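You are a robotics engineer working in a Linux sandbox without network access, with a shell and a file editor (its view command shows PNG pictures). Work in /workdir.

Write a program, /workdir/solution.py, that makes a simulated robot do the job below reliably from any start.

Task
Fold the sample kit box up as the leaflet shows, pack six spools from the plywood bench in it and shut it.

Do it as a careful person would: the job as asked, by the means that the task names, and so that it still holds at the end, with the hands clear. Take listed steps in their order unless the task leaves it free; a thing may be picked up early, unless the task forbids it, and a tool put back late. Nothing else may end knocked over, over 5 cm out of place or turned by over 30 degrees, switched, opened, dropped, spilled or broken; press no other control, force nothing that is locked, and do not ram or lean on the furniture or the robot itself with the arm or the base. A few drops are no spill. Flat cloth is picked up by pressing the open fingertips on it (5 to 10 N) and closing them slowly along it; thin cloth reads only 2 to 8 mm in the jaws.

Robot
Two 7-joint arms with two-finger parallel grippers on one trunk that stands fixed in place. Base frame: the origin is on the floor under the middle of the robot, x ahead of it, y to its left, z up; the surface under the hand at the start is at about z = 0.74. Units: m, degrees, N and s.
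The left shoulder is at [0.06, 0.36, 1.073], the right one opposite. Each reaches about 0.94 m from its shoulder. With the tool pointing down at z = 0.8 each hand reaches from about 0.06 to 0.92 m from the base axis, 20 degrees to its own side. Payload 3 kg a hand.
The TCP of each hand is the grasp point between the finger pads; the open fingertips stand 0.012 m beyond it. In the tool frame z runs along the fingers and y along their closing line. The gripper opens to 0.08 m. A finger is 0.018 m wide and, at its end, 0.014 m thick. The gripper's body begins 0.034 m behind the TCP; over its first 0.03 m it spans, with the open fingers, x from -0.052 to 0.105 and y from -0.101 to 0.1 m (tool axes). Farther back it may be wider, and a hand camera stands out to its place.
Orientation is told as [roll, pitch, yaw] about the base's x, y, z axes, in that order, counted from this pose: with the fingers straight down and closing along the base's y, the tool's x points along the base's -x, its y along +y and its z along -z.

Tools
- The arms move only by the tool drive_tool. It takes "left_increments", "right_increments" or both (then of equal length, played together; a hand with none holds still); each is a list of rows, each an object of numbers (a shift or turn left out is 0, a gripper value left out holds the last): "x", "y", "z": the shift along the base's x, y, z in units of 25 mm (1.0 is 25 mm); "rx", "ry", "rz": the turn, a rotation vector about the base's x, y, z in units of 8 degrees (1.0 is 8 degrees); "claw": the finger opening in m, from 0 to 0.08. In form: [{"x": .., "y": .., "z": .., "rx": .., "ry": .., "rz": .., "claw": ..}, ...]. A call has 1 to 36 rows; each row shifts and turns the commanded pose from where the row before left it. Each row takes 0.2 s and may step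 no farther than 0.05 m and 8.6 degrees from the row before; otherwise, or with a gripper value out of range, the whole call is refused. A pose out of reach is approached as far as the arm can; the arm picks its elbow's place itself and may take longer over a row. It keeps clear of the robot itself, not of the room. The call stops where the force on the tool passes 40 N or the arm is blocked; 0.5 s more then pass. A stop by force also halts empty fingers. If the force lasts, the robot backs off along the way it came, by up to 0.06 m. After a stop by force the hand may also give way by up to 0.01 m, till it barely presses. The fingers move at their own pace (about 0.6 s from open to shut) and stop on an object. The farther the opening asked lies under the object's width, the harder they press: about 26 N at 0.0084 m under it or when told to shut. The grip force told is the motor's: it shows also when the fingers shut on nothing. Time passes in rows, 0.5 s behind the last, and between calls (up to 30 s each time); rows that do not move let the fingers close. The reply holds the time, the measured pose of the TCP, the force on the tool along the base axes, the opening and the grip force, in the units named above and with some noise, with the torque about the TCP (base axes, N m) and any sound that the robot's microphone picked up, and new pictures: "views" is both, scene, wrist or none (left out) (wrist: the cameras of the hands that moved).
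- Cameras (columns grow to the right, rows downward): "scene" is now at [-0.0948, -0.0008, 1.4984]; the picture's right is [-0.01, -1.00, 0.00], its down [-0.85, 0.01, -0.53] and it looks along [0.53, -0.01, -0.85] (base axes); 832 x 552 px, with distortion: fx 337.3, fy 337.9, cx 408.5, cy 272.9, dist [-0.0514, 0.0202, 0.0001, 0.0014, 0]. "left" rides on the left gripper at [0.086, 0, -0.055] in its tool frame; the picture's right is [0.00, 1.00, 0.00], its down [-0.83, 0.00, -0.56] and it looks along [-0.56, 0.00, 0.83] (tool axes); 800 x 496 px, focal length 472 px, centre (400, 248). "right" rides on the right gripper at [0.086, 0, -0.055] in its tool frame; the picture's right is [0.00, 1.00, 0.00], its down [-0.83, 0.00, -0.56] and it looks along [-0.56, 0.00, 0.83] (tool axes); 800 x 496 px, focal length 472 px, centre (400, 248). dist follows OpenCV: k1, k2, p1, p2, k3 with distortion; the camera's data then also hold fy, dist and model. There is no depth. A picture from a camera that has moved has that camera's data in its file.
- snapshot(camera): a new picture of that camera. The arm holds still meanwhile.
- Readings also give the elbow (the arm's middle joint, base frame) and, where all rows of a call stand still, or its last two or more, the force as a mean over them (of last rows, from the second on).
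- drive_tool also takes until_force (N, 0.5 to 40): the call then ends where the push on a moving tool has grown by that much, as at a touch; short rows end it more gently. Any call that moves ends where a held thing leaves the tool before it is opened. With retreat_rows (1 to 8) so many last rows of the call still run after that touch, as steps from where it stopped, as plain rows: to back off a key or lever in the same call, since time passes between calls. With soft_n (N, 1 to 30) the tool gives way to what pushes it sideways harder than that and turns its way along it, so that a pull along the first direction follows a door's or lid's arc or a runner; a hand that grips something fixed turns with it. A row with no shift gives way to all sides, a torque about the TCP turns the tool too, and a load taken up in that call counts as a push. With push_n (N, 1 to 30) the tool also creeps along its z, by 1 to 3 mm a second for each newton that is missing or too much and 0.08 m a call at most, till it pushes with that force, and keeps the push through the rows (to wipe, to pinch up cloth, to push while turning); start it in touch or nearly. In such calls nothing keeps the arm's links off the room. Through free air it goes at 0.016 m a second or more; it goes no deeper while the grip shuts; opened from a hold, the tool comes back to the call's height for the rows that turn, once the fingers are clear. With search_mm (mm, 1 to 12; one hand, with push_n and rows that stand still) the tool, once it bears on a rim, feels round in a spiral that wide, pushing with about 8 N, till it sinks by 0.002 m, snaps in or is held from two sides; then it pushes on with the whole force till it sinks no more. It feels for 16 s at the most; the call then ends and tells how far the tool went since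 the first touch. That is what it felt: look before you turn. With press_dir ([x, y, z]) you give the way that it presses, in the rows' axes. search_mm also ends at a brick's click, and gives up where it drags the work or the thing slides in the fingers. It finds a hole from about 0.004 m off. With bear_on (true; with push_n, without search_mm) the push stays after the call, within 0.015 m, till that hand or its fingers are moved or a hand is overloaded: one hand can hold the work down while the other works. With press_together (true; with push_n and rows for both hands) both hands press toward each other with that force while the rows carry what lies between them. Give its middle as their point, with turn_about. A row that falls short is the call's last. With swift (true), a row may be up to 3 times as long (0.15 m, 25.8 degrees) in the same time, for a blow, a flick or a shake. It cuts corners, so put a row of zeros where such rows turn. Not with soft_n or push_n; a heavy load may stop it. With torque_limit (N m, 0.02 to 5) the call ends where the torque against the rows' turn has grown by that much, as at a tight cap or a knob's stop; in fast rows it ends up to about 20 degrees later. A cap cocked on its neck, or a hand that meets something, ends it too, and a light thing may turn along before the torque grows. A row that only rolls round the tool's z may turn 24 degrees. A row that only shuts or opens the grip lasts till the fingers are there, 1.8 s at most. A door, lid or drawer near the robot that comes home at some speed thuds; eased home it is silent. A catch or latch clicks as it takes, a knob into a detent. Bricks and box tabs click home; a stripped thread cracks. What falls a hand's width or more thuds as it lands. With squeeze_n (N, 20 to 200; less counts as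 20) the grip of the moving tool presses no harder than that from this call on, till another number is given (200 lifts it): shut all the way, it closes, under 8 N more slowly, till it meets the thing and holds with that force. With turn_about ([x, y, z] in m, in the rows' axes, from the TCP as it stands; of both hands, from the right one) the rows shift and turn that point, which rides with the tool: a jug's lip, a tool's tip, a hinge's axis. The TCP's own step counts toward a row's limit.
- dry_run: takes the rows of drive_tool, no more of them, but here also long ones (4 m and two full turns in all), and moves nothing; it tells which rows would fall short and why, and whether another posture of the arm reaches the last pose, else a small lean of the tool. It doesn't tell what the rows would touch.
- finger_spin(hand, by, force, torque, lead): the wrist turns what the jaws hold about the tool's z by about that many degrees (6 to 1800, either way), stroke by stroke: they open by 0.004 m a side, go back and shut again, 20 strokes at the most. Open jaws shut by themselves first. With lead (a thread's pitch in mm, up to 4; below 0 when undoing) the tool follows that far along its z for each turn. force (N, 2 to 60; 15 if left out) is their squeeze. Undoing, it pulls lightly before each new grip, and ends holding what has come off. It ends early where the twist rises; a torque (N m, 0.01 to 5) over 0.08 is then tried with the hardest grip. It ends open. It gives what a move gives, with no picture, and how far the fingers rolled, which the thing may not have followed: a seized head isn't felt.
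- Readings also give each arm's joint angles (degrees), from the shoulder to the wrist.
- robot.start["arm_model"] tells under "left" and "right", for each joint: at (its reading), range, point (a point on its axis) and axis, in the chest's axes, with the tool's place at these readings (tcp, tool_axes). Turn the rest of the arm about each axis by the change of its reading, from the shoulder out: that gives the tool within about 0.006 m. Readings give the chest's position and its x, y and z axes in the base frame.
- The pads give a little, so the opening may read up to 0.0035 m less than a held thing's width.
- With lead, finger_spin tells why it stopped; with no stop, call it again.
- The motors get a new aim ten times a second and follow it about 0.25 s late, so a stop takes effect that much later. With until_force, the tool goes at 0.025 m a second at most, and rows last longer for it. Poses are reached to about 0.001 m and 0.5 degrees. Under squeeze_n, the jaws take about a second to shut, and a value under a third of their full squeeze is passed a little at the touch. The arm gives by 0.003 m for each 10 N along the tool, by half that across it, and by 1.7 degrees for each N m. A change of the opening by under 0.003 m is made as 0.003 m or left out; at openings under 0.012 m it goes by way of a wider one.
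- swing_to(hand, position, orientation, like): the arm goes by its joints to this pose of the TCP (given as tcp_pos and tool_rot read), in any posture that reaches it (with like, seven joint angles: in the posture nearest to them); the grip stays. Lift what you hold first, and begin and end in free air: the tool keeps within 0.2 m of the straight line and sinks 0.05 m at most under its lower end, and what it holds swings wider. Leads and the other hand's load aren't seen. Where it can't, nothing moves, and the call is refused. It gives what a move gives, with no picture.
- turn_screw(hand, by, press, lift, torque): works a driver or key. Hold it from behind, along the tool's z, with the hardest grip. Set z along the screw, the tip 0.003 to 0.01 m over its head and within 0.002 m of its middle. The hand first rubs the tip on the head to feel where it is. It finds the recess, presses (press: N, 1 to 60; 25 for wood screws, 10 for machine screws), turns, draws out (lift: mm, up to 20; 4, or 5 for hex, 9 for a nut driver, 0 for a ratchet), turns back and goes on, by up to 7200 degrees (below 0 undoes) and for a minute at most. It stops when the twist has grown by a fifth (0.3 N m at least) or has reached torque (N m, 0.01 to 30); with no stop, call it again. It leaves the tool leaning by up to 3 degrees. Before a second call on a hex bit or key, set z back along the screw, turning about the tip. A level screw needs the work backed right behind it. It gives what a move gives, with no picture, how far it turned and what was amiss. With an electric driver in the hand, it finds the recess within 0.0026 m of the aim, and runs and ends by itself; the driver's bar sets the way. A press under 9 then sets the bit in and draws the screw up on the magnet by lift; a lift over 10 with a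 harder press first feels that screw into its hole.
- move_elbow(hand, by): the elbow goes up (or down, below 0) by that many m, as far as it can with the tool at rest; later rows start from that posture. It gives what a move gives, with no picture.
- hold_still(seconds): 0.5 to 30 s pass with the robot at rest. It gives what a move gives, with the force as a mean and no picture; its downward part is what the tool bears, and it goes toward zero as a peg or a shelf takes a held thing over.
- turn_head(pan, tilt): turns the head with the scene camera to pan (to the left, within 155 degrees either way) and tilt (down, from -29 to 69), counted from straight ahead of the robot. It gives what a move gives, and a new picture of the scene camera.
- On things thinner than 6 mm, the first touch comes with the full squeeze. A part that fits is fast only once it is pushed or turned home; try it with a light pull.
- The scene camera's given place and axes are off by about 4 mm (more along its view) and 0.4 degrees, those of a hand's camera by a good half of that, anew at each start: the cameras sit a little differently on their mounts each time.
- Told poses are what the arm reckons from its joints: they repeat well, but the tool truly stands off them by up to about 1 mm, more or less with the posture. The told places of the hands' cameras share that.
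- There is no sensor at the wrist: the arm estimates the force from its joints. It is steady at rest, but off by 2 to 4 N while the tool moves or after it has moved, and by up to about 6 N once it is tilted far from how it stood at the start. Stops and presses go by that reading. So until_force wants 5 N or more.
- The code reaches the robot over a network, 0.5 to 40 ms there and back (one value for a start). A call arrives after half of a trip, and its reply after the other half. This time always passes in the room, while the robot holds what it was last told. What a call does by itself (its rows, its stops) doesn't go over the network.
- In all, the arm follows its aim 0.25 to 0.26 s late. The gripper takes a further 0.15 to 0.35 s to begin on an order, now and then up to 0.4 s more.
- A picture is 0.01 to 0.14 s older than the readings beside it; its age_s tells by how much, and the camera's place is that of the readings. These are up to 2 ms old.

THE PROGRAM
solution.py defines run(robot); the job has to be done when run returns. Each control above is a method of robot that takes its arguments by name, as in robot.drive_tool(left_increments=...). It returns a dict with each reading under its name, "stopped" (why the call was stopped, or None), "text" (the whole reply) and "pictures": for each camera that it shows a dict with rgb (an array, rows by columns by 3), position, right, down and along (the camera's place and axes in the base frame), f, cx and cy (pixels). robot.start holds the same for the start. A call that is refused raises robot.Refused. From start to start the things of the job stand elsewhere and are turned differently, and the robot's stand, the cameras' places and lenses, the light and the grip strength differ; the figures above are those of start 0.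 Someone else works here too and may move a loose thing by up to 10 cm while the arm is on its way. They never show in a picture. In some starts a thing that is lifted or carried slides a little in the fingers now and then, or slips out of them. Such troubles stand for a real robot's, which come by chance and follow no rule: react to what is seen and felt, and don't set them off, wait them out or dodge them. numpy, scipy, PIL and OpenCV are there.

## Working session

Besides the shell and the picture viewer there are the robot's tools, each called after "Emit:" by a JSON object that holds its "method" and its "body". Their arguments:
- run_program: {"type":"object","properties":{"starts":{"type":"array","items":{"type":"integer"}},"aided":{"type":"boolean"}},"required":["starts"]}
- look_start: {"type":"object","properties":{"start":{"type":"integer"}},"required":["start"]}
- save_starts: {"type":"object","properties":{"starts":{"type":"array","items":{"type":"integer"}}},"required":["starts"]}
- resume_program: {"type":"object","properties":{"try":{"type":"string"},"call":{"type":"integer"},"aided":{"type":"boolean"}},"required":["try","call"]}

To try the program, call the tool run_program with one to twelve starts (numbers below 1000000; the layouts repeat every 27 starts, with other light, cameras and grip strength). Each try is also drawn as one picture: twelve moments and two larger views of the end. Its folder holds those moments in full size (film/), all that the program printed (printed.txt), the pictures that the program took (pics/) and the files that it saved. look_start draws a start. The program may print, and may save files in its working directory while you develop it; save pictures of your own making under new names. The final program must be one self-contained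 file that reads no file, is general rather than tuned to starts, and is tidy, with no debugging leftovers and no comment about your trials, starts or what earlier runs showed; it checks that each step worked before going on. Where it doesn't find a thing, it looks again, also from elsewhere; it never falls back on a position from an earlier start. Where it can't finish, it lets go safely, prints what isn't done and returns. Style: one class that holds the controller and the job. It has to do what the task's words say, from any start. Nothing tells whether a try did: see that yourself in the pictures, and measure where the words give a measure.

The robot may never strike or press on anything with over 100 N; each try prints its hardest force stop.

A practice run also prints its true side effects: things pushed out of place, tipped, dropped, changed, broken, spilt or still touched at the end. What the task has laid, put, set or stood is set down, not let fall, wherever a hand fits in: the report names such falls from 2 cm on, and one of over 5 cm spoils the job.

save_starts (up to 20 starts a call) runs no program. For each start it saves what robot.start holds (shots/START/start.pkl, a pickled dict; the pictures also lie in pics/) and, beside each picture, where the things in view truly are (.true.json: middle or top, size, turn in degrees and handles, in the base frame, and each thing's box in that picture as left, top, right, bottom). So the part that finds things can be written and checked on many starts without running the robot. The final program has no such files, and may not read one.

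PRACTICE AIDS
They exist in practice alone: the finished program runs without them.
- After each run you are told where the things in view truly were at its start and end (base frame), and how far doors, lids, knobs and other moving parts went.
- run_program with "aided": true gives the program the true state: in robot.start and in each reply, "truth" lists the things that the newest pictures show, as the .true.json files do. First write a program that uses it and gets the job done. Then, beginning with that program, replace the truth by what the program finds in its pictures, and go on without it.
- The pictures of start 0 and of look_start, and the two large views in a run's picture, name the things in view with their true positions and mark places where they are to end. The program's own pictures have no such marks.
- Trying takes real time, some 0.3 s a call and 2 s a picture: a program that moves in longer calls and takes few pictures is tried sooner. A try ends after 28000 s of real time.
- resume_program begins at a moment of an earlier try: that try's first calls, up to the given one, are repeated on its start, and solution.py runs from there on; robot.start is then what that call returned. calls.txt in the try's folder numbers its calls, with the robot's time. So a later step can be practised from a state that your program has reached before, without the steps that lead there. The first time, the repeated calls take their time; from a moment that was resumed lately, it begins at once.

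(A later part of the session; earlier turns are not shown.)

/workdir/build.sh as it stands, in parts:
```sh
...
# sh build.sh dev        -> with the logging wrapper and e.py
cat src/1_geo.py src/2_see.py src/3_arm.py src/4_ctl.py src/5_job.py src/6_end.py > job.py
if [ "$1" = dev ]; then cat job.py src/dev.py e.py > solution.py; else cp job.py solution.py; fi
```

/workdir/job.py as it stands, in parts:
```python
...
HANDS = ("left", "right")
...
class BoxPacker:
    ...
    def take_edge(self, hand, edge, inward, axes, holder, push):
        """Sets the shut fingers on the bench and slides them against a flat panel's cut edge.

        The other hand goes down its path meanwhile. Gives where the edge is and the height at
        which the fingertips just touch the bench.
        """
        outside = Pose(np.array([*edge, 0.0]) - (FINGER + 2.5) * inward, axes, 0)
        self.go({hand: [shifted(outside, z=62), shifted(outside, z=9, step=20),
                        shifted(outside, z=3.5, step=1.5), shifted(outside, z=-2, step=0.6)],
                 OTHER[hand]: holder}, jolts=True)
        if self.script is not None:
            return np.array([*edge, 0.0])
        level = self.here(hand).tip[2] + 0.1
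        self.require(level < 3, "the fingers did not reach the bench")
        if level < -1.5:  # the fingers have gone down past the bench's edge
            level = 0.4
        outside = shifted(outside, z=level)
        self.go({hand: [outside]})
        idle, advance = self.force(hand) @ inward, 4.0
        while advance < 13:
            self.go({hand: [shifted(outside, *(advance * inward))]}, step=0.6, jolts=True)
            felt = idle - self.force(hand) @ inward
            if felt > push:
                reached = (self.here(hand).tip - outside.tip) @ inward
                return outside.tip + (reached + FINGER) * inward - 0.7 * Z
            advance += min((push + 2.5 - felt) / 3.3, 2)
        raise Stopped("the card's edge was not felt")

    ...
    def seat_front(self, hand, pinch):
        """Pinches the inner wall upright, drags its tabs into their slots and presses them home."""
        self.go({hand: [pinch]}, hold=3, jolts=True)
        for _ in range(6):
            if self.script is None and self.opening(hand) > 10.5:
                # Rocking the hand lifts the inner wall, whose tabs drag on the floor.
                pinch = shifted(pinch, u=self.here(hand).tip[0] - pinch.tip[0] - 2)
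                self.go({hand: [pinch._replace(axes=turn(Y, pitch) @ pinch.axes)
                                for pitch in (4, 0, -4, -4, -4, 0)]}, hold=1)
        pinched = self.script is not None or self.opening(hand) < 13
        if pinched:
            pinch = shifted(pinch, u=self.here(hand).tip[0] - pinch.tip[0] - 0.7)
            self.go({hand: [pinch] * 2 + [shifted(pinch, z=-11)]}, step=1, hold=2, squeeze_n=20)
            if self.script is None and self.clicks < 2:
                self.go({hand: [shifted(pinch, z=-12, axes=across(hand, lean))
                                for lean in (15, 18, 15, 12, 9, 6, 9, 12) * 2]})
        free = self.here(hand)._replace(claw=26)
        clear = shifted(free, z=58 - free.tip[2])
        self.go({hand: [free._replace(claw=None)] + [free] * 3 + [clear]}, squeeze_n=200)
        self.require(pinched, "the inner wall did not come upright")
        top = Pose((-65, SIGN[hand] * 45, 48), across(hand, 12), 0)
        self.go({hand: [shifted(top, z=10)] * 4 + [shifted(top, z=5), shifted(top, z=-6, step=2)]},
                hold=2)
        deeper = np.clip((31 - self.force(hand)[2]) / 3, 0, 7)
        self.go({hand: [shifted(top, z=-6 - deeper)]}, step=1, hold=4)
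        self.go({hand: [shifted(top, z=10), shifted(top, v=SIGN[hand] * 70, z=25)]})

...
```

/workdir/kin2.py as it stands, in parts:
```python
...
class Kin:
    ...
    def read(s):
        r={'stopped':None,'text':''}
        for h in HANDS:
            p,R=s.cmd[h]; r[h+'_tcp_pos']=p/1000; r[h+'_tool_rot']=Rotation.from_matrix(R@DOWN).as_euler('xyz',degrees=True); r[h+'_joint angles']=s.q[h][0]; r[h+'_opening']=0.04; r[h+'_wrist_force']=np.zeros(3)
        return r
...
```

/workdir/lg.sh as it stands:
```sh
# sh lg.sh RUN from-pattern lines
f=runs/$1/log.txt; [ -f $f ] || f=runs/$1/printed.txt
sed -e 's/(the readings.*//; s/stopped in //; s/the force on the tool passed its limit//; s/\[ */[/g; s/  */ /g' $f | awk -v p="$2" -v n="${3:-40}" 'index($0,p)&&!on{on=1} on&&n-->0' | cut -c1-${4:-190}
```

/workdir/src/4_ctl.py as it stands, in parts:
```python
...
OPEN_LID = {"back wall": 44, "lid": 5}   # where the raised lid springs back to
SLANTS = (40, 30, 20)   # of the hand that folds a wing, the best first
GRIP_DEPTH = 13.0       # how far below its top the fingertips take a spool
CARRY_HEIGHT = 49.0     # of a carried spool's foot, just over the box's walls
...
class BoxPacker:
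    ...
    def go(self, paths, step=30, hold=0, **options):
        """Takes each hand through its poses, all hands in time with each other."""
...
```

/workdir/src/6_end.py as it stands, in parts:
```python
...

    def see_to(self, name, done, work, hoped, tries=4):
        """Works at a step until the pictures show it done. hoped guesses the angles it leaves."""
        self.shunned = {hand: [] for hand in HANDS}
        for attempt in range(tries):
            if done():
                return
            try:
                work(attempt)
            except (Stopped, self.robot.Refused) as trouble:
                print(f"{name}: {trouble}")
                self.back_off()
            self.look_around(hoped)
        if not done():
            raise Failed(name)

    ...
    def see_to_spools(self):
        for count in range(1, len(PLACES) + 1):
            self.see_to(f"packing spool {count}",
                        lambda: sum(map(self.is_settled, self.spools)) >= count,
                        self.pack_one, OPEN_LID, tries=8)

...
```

View /workdir/tmp/a.png

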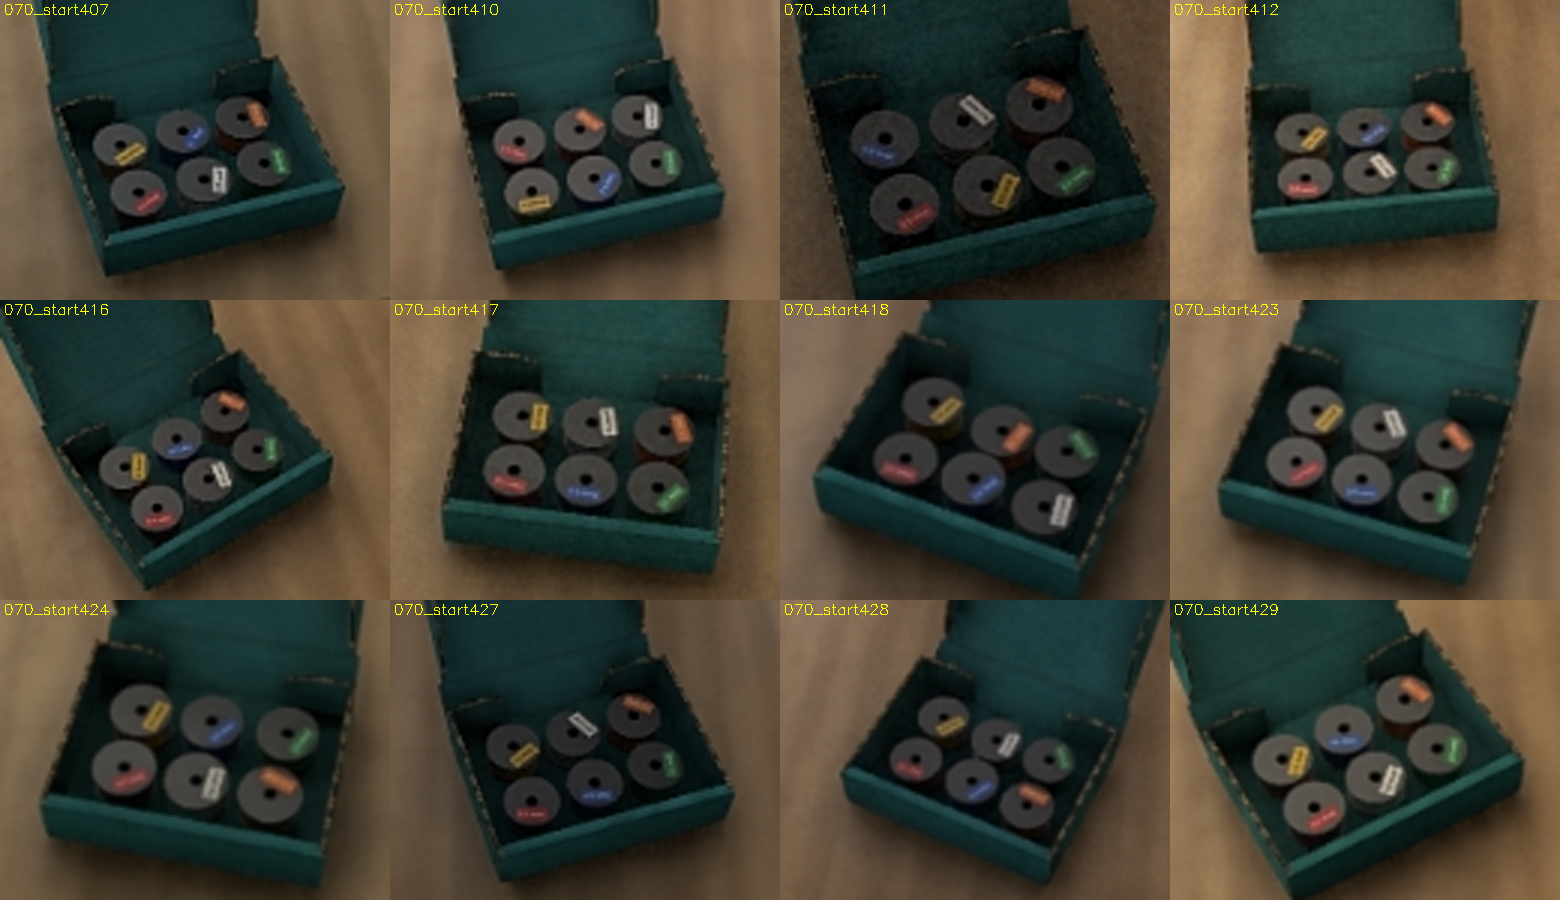

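```bash
cd /workdir; sh lg.sh 070_start418 "== rolling" 78 150; sh lg.sh 070_start411 "== rolling" 30 150
```

```text
== rolling the front in (call 133, t231)
 roll_front['left', 0] merits[17]
137 t240 L[-183.2 50. 79.6] F[1 0 2] o0.0 R[50.6 -7.8 68.4] F[1 2 0] o30.2 
 fit@140 ok 259/287 [497.5 21.4 740.4 -18.2]
141 t245 L[-182. 50.2 -0. ] F[1 0 2] o9.9 R[51.3 -7.4 6.5] F[1 1 4] o30.2 STOP row 22 (left hand): at 40 N 
142 t248 L[-181.6 50.4 -0.2] F[-3 3 9] o0.0 R[51.3 -7.3 6. ] F[-2 -3 21] o30.2 
143 t249 L[-180. 50.2 1. ] F[2 1 3] o0.0 STOP row 1 (left hand): at 40 N 
rolling the front in: row 1 (left hand): at 40 N 
144 t249 R[51.1 -7.2 6.5] F[1 2 3] o30.2 STOP row 1 (left hand): at 40 N 
145 t250 L[-180.4 49.9 -0.2] F[0 0 1] o0.0 STOP row 1 (left hand): at 40 N 
While backing off: row 1 (left hand): at 40 N 
146 t254 L[-180.8 50.2 51.2] F[1 0 1] o9.9 
147 t256 L[-78.9 237.6 238.1] F[0 0 1] o9.9 R[72.2 -237.7 239. ] F[1 1 1] o30.2 
151 t261 L[-78.3 237.2 238.1] F[0 -1 0] o79.5 R[78.4 -237.6 238. ] F[1 -2 0] o80.0 
 fit@154 ok***** 1171/1214 [498.7 13.9 740.4 -19.4] FW=-0(?)[63/64] TOP=0(?)[6/6] IN=0(?)[122/126]
 roll_front['left', 1] merits[17]
158 t271 L[-182.5 50.2 79.7] F[2 -1 2] o0.0 R[49.7 -8.1 68.1] F[1 2 1] o30.2 
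 fit@161 ok 323/353 [498.8 14.1 740.4 -19.4]
162 t276 L[-181.1 50.2 -0.2] F[0 1 8] o0.0 R[50.7 -7.8 6.4] F[-1 -4 21] o30.2 
163 t277 L[-181.6 50. -0.1] F[0 -1 1] o0.0 (r F[-1 -3 22]) 
164 t279 L[-179.8 50.4 -0.2] F[-2 1 5] o5.8 STOP row 5 (left hand): at 40 N 
165 t280 R[50.8 -7.3 6.4] F[-2 -5 24] o30.2 
166 t282 L[-176.8 49.8 0.1] F[1 0 0] o0.0 (r F[-2 -5 24]) 
167 t283 L[-175.2 49.6 0. ] F[0 0 2] o0.0 (r F[-2 -4 23]) 
168 t284 L[-174.4 50.2 -0.3] F[-5 2 1] o0.0 (r F[-1 -4 23]) 
169 t285 L[-173.5 49.9 -0.2] F[-7 3 2] o0.0 (r F[0 -3 22]) 
170 t291 L[-118.7 49.6 81.9] F[-3 0 5] o0.0 (r F[3 -1 21]) 
171 t294 L[-180.2 48.9 21.9] F[0 0 2] o0.0 (r F[2 -1 22]) 
 fit@174 ok***** 135/162 [505.2 12.4 740.4 -19.6] FW=20(?)[11/11]
175 t302 L[-63.4 49.4 52. ] F[-13 2 16] o38.6 (r F[4 0 20]) 
176 t305 L[-60.2 48.9 45.2] F[2 1 28] o25.2 (r F[4 0 19]) 
177 t306 L[-61.4 48.5 46.6] F[-18 2 30] o34.5 (r F[6 2 17]) 
178 t307 L[-59.9 48.3 49.3] F[-1 1 6] o41.5 STOP row 2 (left hand): at 44 N 
rolling the front in: row 2 (left hand): at 44 N 
179 t311 L[-64.4 58. 97.8] F[-1 -1 0] o51.6 
180 t315 R[71.6 -5.9 51.9] F[2 1 1] o40.3 
181 t317 L[-90. 231.9 235.6] F[-1 0 0] o51.6 R[71.4 -236.3 237.8] F[1 1 0] o40.3 
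185 t322 L[-90.3 234.9 237.8] F[-1 0 1] o79.5 R[78.1 -236.1 238.2] F[1 0 0] o80.0 
 fit@188 ok** 1140/1225 [508.6 9.5 740.4 -22.5] FW=52(?)[85/91] TOP=37(?)[92/94] IN=8(?)[80/87]
 roll_front['left', 2] merits[17]
192 t332 L[-182.8 50.4 80.1] F[0 0 2] o0.0 R[49.5 -9. 68.1] F[2 2 0] o30.2 
 fit@195 ok* 250/314 [509.8 9.1 740.4 -22.5]
196 t336 L[-181.1 49.9 24.2] F[-1 0 7] o0.0 R[49.6 -8.3 6.4] F[-3 -4 22] o29.9 
197 t344 L[-61.6 49.8 48.9] F[-1 -3 6] o40.0 (r F[-1 -2 21]) 
198 t347 L[-63.3 50.3 38.4] F[2 1 9] o22.3 (r F[-1 -1 20]) 
199 t348 L[-59.5 50.3 38.1] F[1 0 4] o36.2 (r F[0 -1 20]) 
200 t351 L[-61.7 50.5 13.1] F[5 0 5] o28.1 (r F[0 -2 20]) 
201 t352 L[-63.1 50.5 14.5] F[2 0 4] o9.0 STOP row 2 (left hand): at 40 N 
202 t353 R[50.3 -6.7 6.3] F[-5 -2 23] o29.9 
203 t355 L[-62.9 50.4 14.4] F[-3 3 12] o9.0 (r F[-3 -2 23]) 
204 t359 L[-62.7 50. 9.8] F[-3 3 28] o9.3 (r F[-3 -1 22]) heard: click, click 
205 t361 L[-62.8 49.8 57.3] F[2 0 1] o26.4 (r F[-3 -2 23]) 
206 t364 L[-63.5 44.9 47.6] F[-1 1 16] o0.0 (r F[-3 -1 22]) 
207 t367 L[-63.4 44.9 47.2] F[-3 1 30] o0.0 (r F[-2 0 21]) 
208 t369 L[-63.7 114.3 72.8] F[0 -1 1] o0.0 (r F[-3 -1 22]) 
209 t370 R[51.8 -6.2 7.4] F[1 1 0] o30.2 
210 t371 R[51.7 -6.6 89.5] F[1 2 -1] o30.2 
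211 t373 L[-95.3 227.9 237.9] F[1 0 1] o0.0 R[89.5 -231.1 238.1] F[2 2 0] o30.2 
215 t379 L[-96.6 231.1 238. ] F[0 -1 2] o80.0 R[94.7 -231.3 238.1] F[1 -1 -1] o80.0 
 fit@218 ok 963/1027 [513.6 6.1 740.4 -23.6] FW=89(?)[180/184]
== raising the back wall (call 218, t379)
 raise_back['right'] merits[25]
224 t391 L[-68.3 10.3 80. ] F[1 0 1] o30.2 R[174.8 -170. 127.7] F[8 -4 -3] o0.0 
 fit@227 ok 499/537 [513.3 4.9 740.4 -23.5]
228 t395 L[-68.1 10. 19.6] F[-1 1 2] o9.3 R[174.6 -170.3 67.8] F[8 -5 -3] o0.0 
229 t397 L[-76.3 10.6 20.5] F[0 0 1] o9.3 (r F[9 -4 -2]) 
230 t398 R[174.8 -110.3 67.7] F[7 -4 -3] o0.0 
231 t400 L[-67.6 10.1 19.6] F[-1 1 7] o9.3 R[152. -109.6 82.1] F[10 -4 -6] o0.0 
232 t402 (l F[-2 1 7]) R[73.1 -105.9 96. ] F[14 -5 -2] o0.0 
233 t406 wait (l F[-3 1 7]) (r F[14 -5 -2]) 
234 t409 R[176.1 -169.5 68. ] F[7 -3 -2] o0.0 
235 t412 L[-68. 10.9 89.9] F[0 -1 2] o30.2 R[175.6 -169.4 117.7] F[8 -4 -2] o0.0 
236 t414 L[-99.4 228.8 238.1] F[0 0 1] o30.2 R[103.3 -217.1 247.7] F[9 -5 -3] o0.0 
238 t419 L[-99.2 231.1 237.9] F[0 2 1] o79.8 R[99.6 -227.4 238.8] F[1 0 -1] o80.0 
 fit@241 ok***** 867/966 [514.3 7.2 740.4 -23. ] BW=43(?)[39/48] LID=0(?)[14/17]
== making room behind the lid (call 241, t419)
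 shift_box['left', np.float64(-58.322436321856344), 0] merits[25]
243 t426 L[-68.3 -0.2 91.8] F[1 -1 2] o23.5 R[125.3 -295.1 238.1] F[1 0 -1] o80.0 
== rolling the front in (call 131, t233)
 roll_front['right', 0] merits[17]
134 t244 L[50.8 8.2 69. ] F[0 0 0] o30.2 R[-182.6 -50.4 79.3] F[-2 1 0] o0.0 
 fit@137 ok 324/378 [376.4 12.3 740.6 15.1]
138 t249 L[51.3 7.1 6.6] F[0 1 3] o30.2 R[-181.8 -49.6 -0.3] F[-3 1 -1] o0.0 STOP row 22 (right hand): at 40 N 
139 t252 L[51.3 7.1 6.1] F[-4 4 28] o30.2 R[-180.6 -50.1 -0.3] F[-2 0 4] o0.0 
140 t252 (l F[-4 4 28]) R[-180.9 -50.1 -0.3] F[-3 0 1] o0.0 
141 t254 (l F[-3 3 27]) R[-178.8 -50.7 -0.5] F[-10 1 1] o0.0 
142 t260 (l F[-1 2 25]) R[-123.4 -51.1 82.8] F[-5 -1 3] o0.0 
143 t262 (l F[-1 1 25]) R[-179.7 -51.3 21.4] F[-1 0 1] o0.0 
 fit@146 ok***** 160/214 [377.7 14.5 740.6 15.4] FW=20(?)[22/23]
147 t270 (l F[-1 2 26]) R[-60.1 -51. 48.9] F[-2 0 5] o39.3 
148 t273 (l F[0 1 24]) R[-61.5 -51.4 41.1] F[-1 4 14] o23.4 
149 t274 (l F[0 2 25]) R[-57.6 -50.9 38.3] F[-3 1 3] o36.4 
150 t277 (l F[0 1 25]) R[-59.8 -51. 13.2] F[4 0 6] o27.6 
151 t279 (l F[1 1 24]) R[-63.2 -51. 13.2] F[-11 -1 8] o15.6 
152 t280 R[-64. -51.3 13.5] F[1 0 1] o8.8 STOP row 2 (right hand): at 40 N 
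rolling the front in: row 2 (right hand): at 40 N 
153 t283 R[-64.2 -61.7 64.4] F[0 0 -1] o19.0 
154 t288 L[76.9 5.1 51.3] F[-2 1 -2] o40.3 
155 t290 L[148.4 214.7 237.4] F[2 1 0] o40.3 R[21.5 -266.5 237.8] F[1 0 0] o19.0 
159 t295 L[154.8 213.8 237.9] F[0 1 -2] o80.1 R[21.6 -267.6 237.7] F[-2 -1 0] o80.1 
 fit@162 ok** 1254/1359 [376.2 15.6 740.6 16.4] FW=52(?)[72/85] TOP=49(?)[112/114] IN=62(?)[126/138]
 roll_front['right', 1] merits[17]
166 t304 L[49.7 7.7 68.3] F[0 1 -1] o30.2 R[-73.1 -49.8 94.3] F[0 1 1] o80.1 
 fit@169 ok* 433/570 [376.9 16.1 740.6 16.4]
170 t308 L[50. 7.5 6.3] F[-4 6 26] o29.9 R[-72.7 -49.7 25.7] F[1 1 1] o80.1 
171 t314 (l F[-1 4 25]) R[-53.6 -49.9 36.2] F[0 0 1] o42.1 
172 t316 (l F[0 4 25]) R[-62.7 -49.9 12.4] F[1 0 1] o27.3 
173 t318 (l F[2 3 24]) R[-65.4 -50.3 12. ] F[-9 -1 1] o8.8 
```

```bash
cd /workdir; mkdir -p tmp/good070 && cp job.py tmp/good070/solution.py; python3 - <<'EOF'
def rep(p,a,b):
    s=open(p).read()
    assert s.count(a)==1,a
    open(p,'w').write(s.replace(a,b))
rep('src/6_end.py','''    def see_to(self, name, done, work, hoped, tries=4):
        """Works at a step until the pictures show it done. hoped guesses the angles it leaves."""
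        self.shunned = {hand: [] for hand in HANDS}
        for attempt in range(tries):
''','''    def see_to(self, name, done, work, hoped):
        """Works at a step until the pictures show it done. hoped guesses the angles it leaves."""
        self.shunned = {hand: [] for hand in HANDS}
        for attempt in ATTEMPTS:
''')
rep('src/6_end.py',"self.pack_one, OPEN_LID, tries=8)","self.pack_one, OPEN_LID)")
rep('src/4_ctl.py','''GRIP_DEPTH = 13.0 ''','''ATTEMPTS = (0, 1, 2, 3) * 2   # at each step; the number varies how the work is done
GRIP_DEPTH = 13.0 ''')
rep('src/5_job.py',"        self.go({hand: [outside]})\n        idle","        self.go({hand: [outside]}, jolts=True)\n        idle")
rep('src/5_job.py',"for pitch in (4, 0, -4, -4, -4, 0)]}, hold=1)","for pitch in (4, 0, -4, -4, -4, 0)]}, hold=1, jolts=True)")
EOF
sh build.sh; awk 'length>100' solution.py; python3 -m pyflakes solution.py 2>&1 | head; python3 -c "import ast;ast.parse(open('solution.py').read())"; sed -n 1,168p solution.py
```

```text
python3.13: No module named pyflakes
"""Folds the sample kit box as its leaflet shows, packs six spools in it and shuts it.

Lengths are in mm and angles in degrees. Moves are given in the box frame: its origin lies on
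the bench under the middle of the box's floor, u runs toward the lid, v to the left and z up.
The box's place and the angle of every crease are measured by fitting a hinged model of the
blank to the camera pictures. Folded card springs back, so each crease is bent past its goal.
"""
import re
from collections import namedtuple
from itertools import chain, islice, product, takewhile

import cv2
import numpy as np
from scipy.spatial.transform import Rotation

X, Y, Z = np.eye(3)
HANDS = ("left", "right")
OTHER = {"left": "right", "right": "left"}
SIGN = {"left": 1, "right": -1}
DOWN = np.diag([-1.0, 1.0, -1.0])   # tool axes with the fingers down, closing along y
TIP = 12.0                          # fingertips beyond the TCP
FINGER = 14.0                       # thickness of a fingertip
HALF = 1.35                         # half the card's thickness
SPOOL_RADIUS, SPOOL_HEIGHT = 22.0, 24.0
BENCH = 740.0                       # its height, until it has been felt
TEAL = np.array([45, 95, 92])       # the card's print in white light

# A hand's aim: the point between its fingertips, its axes, its opening, its travel per row.
Pose = namedtuple("Pose", "tip axes claw step", defaults=(None, None))


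class Stopped(Exception):
    """A move or a check within a step went wrong; the step may be tried again."""


class Failed(Exception):
    """The job cannot be finished."""


# ---------------------------------------------------------------- geometry

def sin(angle):
    return np.sin(np.radians(angle))


def cos(angle):
    return np.cos(np.radians(angle))


def unit(angle):
    return np.array([cos(angle), sin(angle)])


def norm(vectors):
    return np.linalg.norm(vectors, axis=-1)


def turn(axis, angle):
    """Rotation matrices about unit axes; both arguments may be stacks."""
    skew = np.cross(np.eye(3), np.asarray(axis)[..., None, :])
    angle = np.asarray(angle, float)[..., None, None]
    return np.eye(3) + sin(angle) * skew + (1 - cos(angle)) * (skew @ skew)


def turn_between(start, end):
    """The rotation vector that takes one set of axes to another."""
    return Rotation.from_matrix(end @ start.T).as_rotvec(degrees=True)


def turned(vector):
    return Rotation.from_rotvec(vector, degrees=True).as_matrix()


def level_grid(centre, half_size, grain):
    """A level rectangle of points about centre."""
    xs, ys = (np.arange(-half, half + grain, grain) for half in half_size)
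    return centre + xs[:, None, None] * X + ys[:, None] * Y


# ---------------------------------------------------------------- the blank

def blank_panels():
    """Each panel's parent, a point and the axis of its crease, and its outline when flat."""
    def strip(u0, v0, u1, v1):
        return [(u0, -v0), (u0, v0), (u1, v1), (u1, -v1)]

    panels = {
        "floor": (None, (0, 0), Z, strip(-71.5, 94, 71.5, 94)),
        "front wall": ("floor", (-71.5, 0), Y, strip(-71.5, 94.2, -114.7, 94.2)),
        "wall top": ("front wall", (-114.7, 0), Y, strip(-114.7, 91, -121.2, 91)),
        "inner wall": ("wall top", (-121.2, 0), Y, strip(-121.2, 91, -162.7, 88.5)),
        "back wall": ("floor", (71.5, 0), -Y, strip(71.5, 94.2, 114.7, 94.2)),
        "lid": ("back wall", (114.7, 0), -Y, strip(114.7, 89.6, 247.7, 89.6)),
        "flap": ("lid", (247.7, 0), -Y, strip(247.7, 85.2, 282.7, 73.6)),
    }
    for hand, s in SIGN.items():
        side = [(-68.3, 94), (68.3, 94), (68.3, 137.4), (-68.3, 137.4)]
        wing = [(120.2, 89.6), (120.7, 96.6), (126.7, 104.6), (138.7, 114.6), (157.7, 125),
                (228.3, 125), (241.7, 89.6)]
        panels[f"{hand} side"] = ("floor", (0, s * 94), s * X, np.multiply(side, (1, s)))
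        panels[f"{hand} wing"] = ("lid", (0, s * 89.6), s * X, np.multiply(wing, (1, s)))
        for end, e, far in (("front", -1, 124.7), ("back", 1, 118.3)):
            ear = [(68.3, 97.5), (far, 97.5), (far, 125), (far - 20, 135.5), (68.3, 135.5)]
            panels[f"{hand} {end} ear"] = (f"{hand} side", (e * 68.3, 0), -e * Y,
                                           np.multiply(ear, (e, s)))
    return panels


PANELS = blank_panels()
NAMES = list(PANELS)
PARENTS = [NAMES.index(panel[0]) if panel[0] else -1 for panel in PANELS.values()]
HINGES = np.array([(*panel[1], 0.0) for panel in PANELS.values()])
AXES = np.array([panel[2] for panel in PANELS.values()])
# A box state is x, y, z and then one angle a panel; the floor's angle is the box's heading.
SLOT = {name: 3 + i for i, name in enumerate(NAMES)}


def blank_tables(corners=7, spacing=4.0):
    """Arrays that describe the panels as convex slabs, and points along their edges."""
    outlines, planes, printed, samples = [], [], [], []
    carried = np.eye(len(NAMES), dtype=bool)
    for i, panel in enumerate(PANELS.values()):
        if i:
            carried[i] |= carried[PARENTS[i]]
        outline = np.c_[np.array(panel[3], float), np.zeros(len(panel[3]))]
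        creases = [j for j in range(1, len(NAMES)) if i in (j, PARENTS[j])]
        bounds, teal = [(*Z, HALF), (*-Z, HALF)], [True, True]
        for a, b in zip(outline, np.roll(outline, -1, 0)):
            along = (b - a) / norm(b - a)
            out = np.cross(along, Z)
            out *= np.sign(out @ (a - outline.mean(0)))
            bounds.append((*out, out @ a))
            teal.append(any(norm(np.cross([a, b] - HINGES[j], AXES[j])).max() < 0.1
                            for j in creases))
            count = max(1, int(norm(b - a) / spacing))
            samples += [(*(a + (b - a) * (k + 0.5) / count + face * Z), *along, i)
                        for k in range(count) for face in (HALF, -HALF)]
        spare = corners - len(outline)
        outlines.append(np.r_[outline, outline[[-1] * spare]])
        planes.append(bounds + bounds[-1:] * spare)
        printed.append(teal + teal[-1:] * spare)
    samples = np.array(samples)
    samples = samples[(samples[:, 0] > -162) | (abs(abs(samples[:, 1]) - 52) > 21)]  # the tabs
    return (np.array(outlines), np.array(planes), np.array(printed), carried,
            samples[:, :3], samples[:, 3:6], samples[:, 6].astype(int))


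OUTLINES, PLANES, PRINTED, CARRIED_BY, EDGE_POINTS, EDGE_WAYS, EDGE_PANELS = blank_tables()


def panel_frames(state):
    """For each panel, the rotation and shift from the flat blank to the base frame."""
    turns = turn(AXES, state[3:])
    shifts = HINGES - np.einsum("nij,nj->ni", turns, HINGES)
    shifts[0] = state[:3] + HALF * Z
    for i in range(1, len(NAMES)):
        shifts[i] = shifts[PARENTS[i]] + turns[PARENTS[i]] @ shifts[i]
        turns[i] = turns[PARENTS[i]] @ turns[i]
    return turns, shifts


def edge_points(state, shrink=1.0):
    """Points along the panels' edges in the base frame, or drawn in toward the panels' middles."""
    turns, shifts = panel_frames(state)
    points = shrink * EDGE_POINTS + (1 - shrink) * OUTLINES.mean(1)[EDGE_PANELS]
    return np.einsum("nij,nj->ni", turns[EDGE_PANELS], points) + shifts[EDGE_PANELS]
```

Emit:
{"method": "run_program", "body": {"starts": [540,541,543,544,548,549,550,553,554,555,563,564]}}

```text
start 540: the program ran to its end; ended at 882 s after 478 calls; force stops 8, the hardest at 40 N; side effects: none; picture: runs/071_start540/film.png
truly, at the start (base frame, m): sample kit box middle [0.395, -0.022, 0.741], turned -84.0 degrees; spool middle [0.489, 0.175, 0.752], turned -54.0 degrees; sample kit box inside top [0.397, -0.022, 0.743], turned -84.0 degrees; spool middle [0.514, -0.206, 0.752], turned 40.0 degrees; spool middle [0.347, -0.218, 0.752], turned -11.0 degrees; spool middle [0.319, 0.225, 0.752], turned -96.0 degrees; spool middle [0.241, 0.185, 0.752], turned -72.0 degrees; spool middle [0.353, -0.297, 0.752], turned 38.0 degrees; sample kit box left lid wing middle [0.568, 0.102, 0.741], turned to 0.0 degrees (shut 90.0, open 0.0); sample kit box right back ear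 middle [0.499, -0.128, 0.741], turned to 0.0 degrees (shut 90.0, open 0.0); sample kit box right lid wing middle [0.589, -0.109, 0.741], turned to 0.0 degrees (shut 90.0, open 0.0); sample kit box right side middle [0.407, -0.137, 0.741], turned to 0.0 degrees (shut 90.0, open 0.0); sample kit box left back ear middle [0.476, 0.102, 0.741], turned to 0.0 degrees (shut 90.0, open 0.0); box leaflet middle [0.785, -0.007, 0.873], turned -90.0 degrees; sample kit box lid flap middle [0.659, 0.005, 0.741], turned to 0.0 degrees (shut 90.0, open 0.0); sample kit box lid middle [0.576, -0.004, 0.741], turned to 0.0 degrees (shut 90.0, open 0.0)
truly, at the end (base frame, m): sample kit box middle [0.388, -0.016, 0.741], turned -85.0 degrees; sample kit box inside top [0.39, -0.016, 0.743], turned -85.0 degrees; sample kit box right side middle [0.396, -0.11, 0.763], turned to 89.5 degrees (shut 90.0, open 0.0); sample kit box right lid wing middle [0.4, -0.104, 0.766], turned to 93.5 degrees (shut 90.0, open 0.0); sample kit box left back ear middle [0.45, 0.059, 0.763], turned to 89.3 degrees (shut 90.0, open 0.0); sample kit box left lid wing middle [0.385, 0.072, 0.766], turned to 94.2 degrees (shut 90.0, open 0.0); sample kit box left side middle [0.38, 0.078, 0.763], turned to 89.5 degrees (shut 90.0, open 0.0); sample kit box lid middle [0.395, -0.015, 0.782], turned to 94.8 degrees (shut 90.0, open 0.0); sample kit box back wall middle [0.46, -0.01, 0.763], turned to 87.2 degrees (shut 90.0, open 0.0); sample kit box wall top middle [0.32, -0.022, 0.785], turned to 89.1 degrees (shut 90.0, open 0.0); sample kit box lid flap middle [0.328, -0.021, 0.763], turned to 84.7 degrees (shut 90.0, open 0.0); sample kit box inner wall middle [0.323, -0.022, 0.764], turned to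 90.0 degrees (shut 90.0, open 0.0); sample kit box front wall middle [0.316, -0.022, 0.763], turned to 89.3 degrees (shut 90.0, open 0.0); box leaflet middle [0.786, -0.006, 0.873], turned -90.0 degrees
truly, parts that move: sample kit box left lid wing turns from 90 (shut) to 0 (open) degrees: 0 at the start, -0.1 to 161.6 on the way, 94.2 at the end; sample kit box right back ear turns from 90 (shut) to 0 (open) degrees: 0 at the start, -17.6 to 149.4 on the way, 89.3 at the end; sample kit box right lid wing turns from 90 (shut) to 0 (open) degrees: 0 at the start, 0 to 162.9 on the way, 93.5 at the end; sample kit box right side turns from 90 (shut) to 0 (open) degrees: 0 at the start, 0 to 148.7 on the way, 89.5 at the end; sample kit box left back ear turns from 90 (shut) to 0 (open) degrees: 0 at the start, -34.1 to 149.2 on the way, 89.3 at the end; sample kit box lid flap turns from 90 (shut) to 0 (open) degrees: 0 at the start, 0 to 112.2 on the way, 84.7 at the end; sample kit box lid turns from 90 (shut) to 0 (open) degrees: 0 at the start, -1.8 to 94.8 on the way, 94.8 at the end; sample kit box left side turns from 90 (shut) to 0 (open) degrees: 0 at the start, 0 to 147.9 on the way, 89.5 at the end
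While carrying a spool: stopped in row 4 (left hand): the held thing left the tool; the commanded pose is now the measured one
packing spool 2: the spool has slipped out of the grip
While carrying a spool: stopped in row 4 (left hand): the held thing left the tool; the commanded pose is now the measured one
packing spool 5: the spool has slipped out of the grip
The box is folded, packed and shut.

start 541: the program ran to its end; ended at 790 s after 448 calls; force stops 2, the hardest at 40 N; side effects: none; picture: runs/071_start541/film.png
truly, at the start (base frame, m): sample kit box middle [0.498, 0.046, 0.741], turned -83.0 degrees; spool middle [0.398, 0.243, 0.752], turned -67.0 degrees; sample kit box inside top [0.499, 0.047, 0.743], turned -83.0 degrees; spool middle [0.402, -0.183, 0.752], turned 2.0 degrees; spool middle [0.659, 0.255, 0.752], turned -61.0 degrees; spool middle [0.699, -0.166, 0.752], turned 63.0 degrees; spool middle [0.486, -0.29, 0.752], turned -14.0 degrees; spool middle [0.577, 0.323, 0.752], turned -65.0 degrees; sample kit box left side middle [0.484, 0.161, 0.741], turned to 0.0 degrees (shut 90.0, open 0.0); sample kit box left back ear middle [0.576, 0.172, 0.741], turned to 0.0 degrees (shut 90.0, open 0.0); sample kit box left front ear middle [0.389, 0.15, 0.741], turned to -0.0 degrees (shut 90.0, open 0.0); sample kit box right back ear middle [0.603, -0.057, 0.741], turned to 0.0 degrees (shut 90.0, open 0.0); sample kit box right side middle [0.511, -0.069, 0.741], turned to 0.0 degrees (shut 90.0, open 0.0); sample kit box left lid wing middle [0.668, 0.173, 0.741], turned to 0.0 degrees (shut 90.0, open 0.0); sample kit box right lid wing middle [0.693, -0.037, 0.741], turned to 0.0 degrees (shut 90.0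, open 0.0); sample kit box right front ear middle [0.416, -0.08, 0.741], turned to -0.0 degrees (shut 90.0, open 0.0)
truly, at the end (base frame, m): sample kit box middle [0.5, 0.044, 0.741], turned -80.0 degrees; sample kit box inside top [0.502, 0.045, 0.743], turned -80.0 degrees; sample kit box right side middle [0.517, -0.048, 0.763], turned to 89.6 degrees (shut 90.0, open 0.0); sample kit box left side middle [0.483, 0.137, 0.763], turned to 89.6 degrees (shut 90.0, open 0.0); sample kit box right lid wing middle [0.521, -0.042, 0.765], turned to 93.1 degrees (shut 90.0, open 0.0); sample kit box left lid wing middle [0.489, 0.132, 0.765], turned to 93.6 degrees (shut 90.0, open 0.0); sample kit box wall top middle [0.433, 0.032, 0.785], turned to 88.0 degrees (shut 90.0, open 0.0); sample kit box lid middle [0.507, 0.046, 0.782], turned to 95.3 degrees (shut 90.0, open 0.0); sample kit box inner wall middle [0.437, 0.033, 0.764], turned to 91.1 degrees (shut 90.0, open 0.0); sample kit box front wall middle [0.429, 0.031, 0.763], turned to 89.3 degrees (shut 90.0, open 0.0); sample kit box lid flap middle [0.441, 0.033, 0.761], turned to 84.2 degrees (shut 90.0, open 0.0); sample kit box back wall middle [0.572, 0.057, 0.763], turned to 87.2 degrees (shut 90.0, open 0.0)
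truly, parts that move: sample kit box left side turns from 90 (shut) to 0 (open) degrees: 0 at the start, 0 to 147.6 on the way, 89.6 at the end; sample kit box left back ear turns from 90 (shut) to 0 (open) degrees: 0 at the start, -15 to 150.2 on the way, 89.3 at the end; sample kit box left front ear turns from 90 (shut) to 0 (open) degrees: -0 at the start, -32.5 to 150.1 on the way, 89.5 at the end; sample kit box right back ear turns from 90 (shut) to 0 (open) degrees: 0 at the start, -12.7 to 149.1 on the way, 89.3 at the end; sample kit box right side turns from 90 (shut) to 0 (open) degrees: 0 at the start, 0 to 146.4 on the way, 89.6 at the end; sample kit box left lid wing turns from 90 (shut) to 0 (open) degrees: 0 at the start, 0 to 163.1 on the way, 93.6 at the end; sample kit box right lid wing turns from 90 (shut) to 0 (open) degrees: 0 at the start, 0 to 160.7 on the way, 93.1 at the end; sample kit box right front ear turns from 90 (shut) to 0 (open) degrees: -0 at the start, -27.9 to 149.9 on the way, 89.5 at the end
The box is folded, packed and shut.

start 543: the program ran to its end; ended at 783 s after 445 calls; force stops 1, the hardest at 40 N; side effects: none; picture: runs/071_start543/film.png
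truly, at the start (base frame, m): sample kit box middle [0.493, 0.03, 0.741], turned -88.0 degrees; spool middle [0.438, 0.31, 0.752], turned -47.0 degrees; sample kit box inside top [0.495, 0.03, 0.743], turned -88.0 degrees; spool middle [0.433, -0.166, 0.752], turned 22.0 degrees; spool middle [0.597, -0.162, 0.752], turned 8.0 degrees; spool middle [0.33, 0.235, 0.752], turned -87.0 degrees; spool middle [0.337, -0.141, 0.752], turned -29.0 degrees; spool middle [0.519, 0.374, 0.752], turned -91.0 degrees; sample kit box right back ear middle [0.589, -0.083, 0.741], turned to 0.0 degrees (shut 90.0, open 0.0); sample kit box right side middle [0.496, -0.086, 0.741], turned to 0.0 degrees (shut 90.0, open 0.0); sample kit box right lid wing middle [0.68, -0.071, 0.741], turned to 0.0 degrees (shut 90.0, open 0.0); sample kit box back wall middle [0.587, 0.032, 0.741], turned to -0.0 degrees (shut 90.0, open 0.0); sample kit box right front ear middle [0.401, -0.088, 0.741], turned to -0.0 degrees (shut 90.0, open 0.0); sample kit box lid middle [0.674, 0.034, 0.741], turned to 0.0 degrees (shut 90.0, open 0.0); sample kit box left back ear middle [0.583, 0.147, 0.741], turned to 0.0 degrees (shut 90.0, open 0.0); sample kit box left side middle [0.49, 0.145, 0.741], turned to 0.0 degrees (shut 90.0, open 0.0)
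truly, at the end (base frame, m): sample kit box inside top [0.498, 0.038, 0.743], turned -94.0 degrees; sample kit box left side middle [0.503, 0.132, 0.763], turned to 89.6 degrees (shut 90.0, open 0.0); sample kit box right side middle [0.489, -0.056, 0.763], turned to 89.6 degrees (shut 90.0, open 0.0); sample kit box left lid wing middle [0.508, 0.125, 0.765], turned to 95.5 degrees (shut 90.0, open 0.0); sample kit box right lid wing middle [0.494, -0.052, 0.765], turned to 90.7 degrees (shut 90.0, open 0.0); sample kit box lid middle [0.503, 0.037, 0.781], turned to 95.3 degrees (shut 90.0, open 0.0); sample kit box wall top middle [0.428, 0.043, 0.785], turned to 89.0 degrees (shut 90.0, open 0.0); sample kit box inner wall middle [0.432, 0.043, 0.764], turned to 90.0 degrees (shut 90.0, open 0.0); sample kit box lid flap middle [0.436, 0.042, 0.761], turned to 84.2 degrees (shut 90.0, open 0.0); sample kit box front wall middle [0.424, 0.043, 0.763], turned to 89.3 degrees (shut 90.0, open 0.0); sample kit box back wall middle [0.568, 0.032, 0.763], turned to 87.2 degrees (shut 90.0, open 0.0)
truly, parts that move: sample kit box right back ear turns from 90 (shut) to 0 (open) degrees: 0 at the start, -11.7 to 149.5 on the way, 89.4 at the end; sample kit box right side turns from 90 (shut) to 0 (open) degrees: 0 at the start, 0 to 145.6 on the way, 89.6 at the end; sample kit box right lid wing turns from 90 (shut) to 0 (open) degrees: 0 at the start, 0 to 157.6 on the way, 90.7 at the end; sample kit box back wall turns from 90 (shut) to 0 (open) degrees: -0 at the start, -0.6 to 90.6 on the way, 87.2 at the end; sample kit box right front ear turns from 90 (shut) to 0 (open) degrees: -0 at the start, -26.7 to 149.7 on the way, 89.5 at the end; sample kit box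 lid turns from 90 (shut) to 0 (open) degrees: 0 at the start, -0.2 to 95.3 on the way, 95.3 at the end; sample kit box left back ear turns from 90 (shut) to 0 (open) degrees: 0 at the start, -17.1 to 149.6 on the way, 89.3 at the end; sample kit box left side turns from 90 (shut) to 0 (open) degrees: 0 at the start, 0 to 148.5 on the way, 89.6 at the end
The box is folded, packed and shut.

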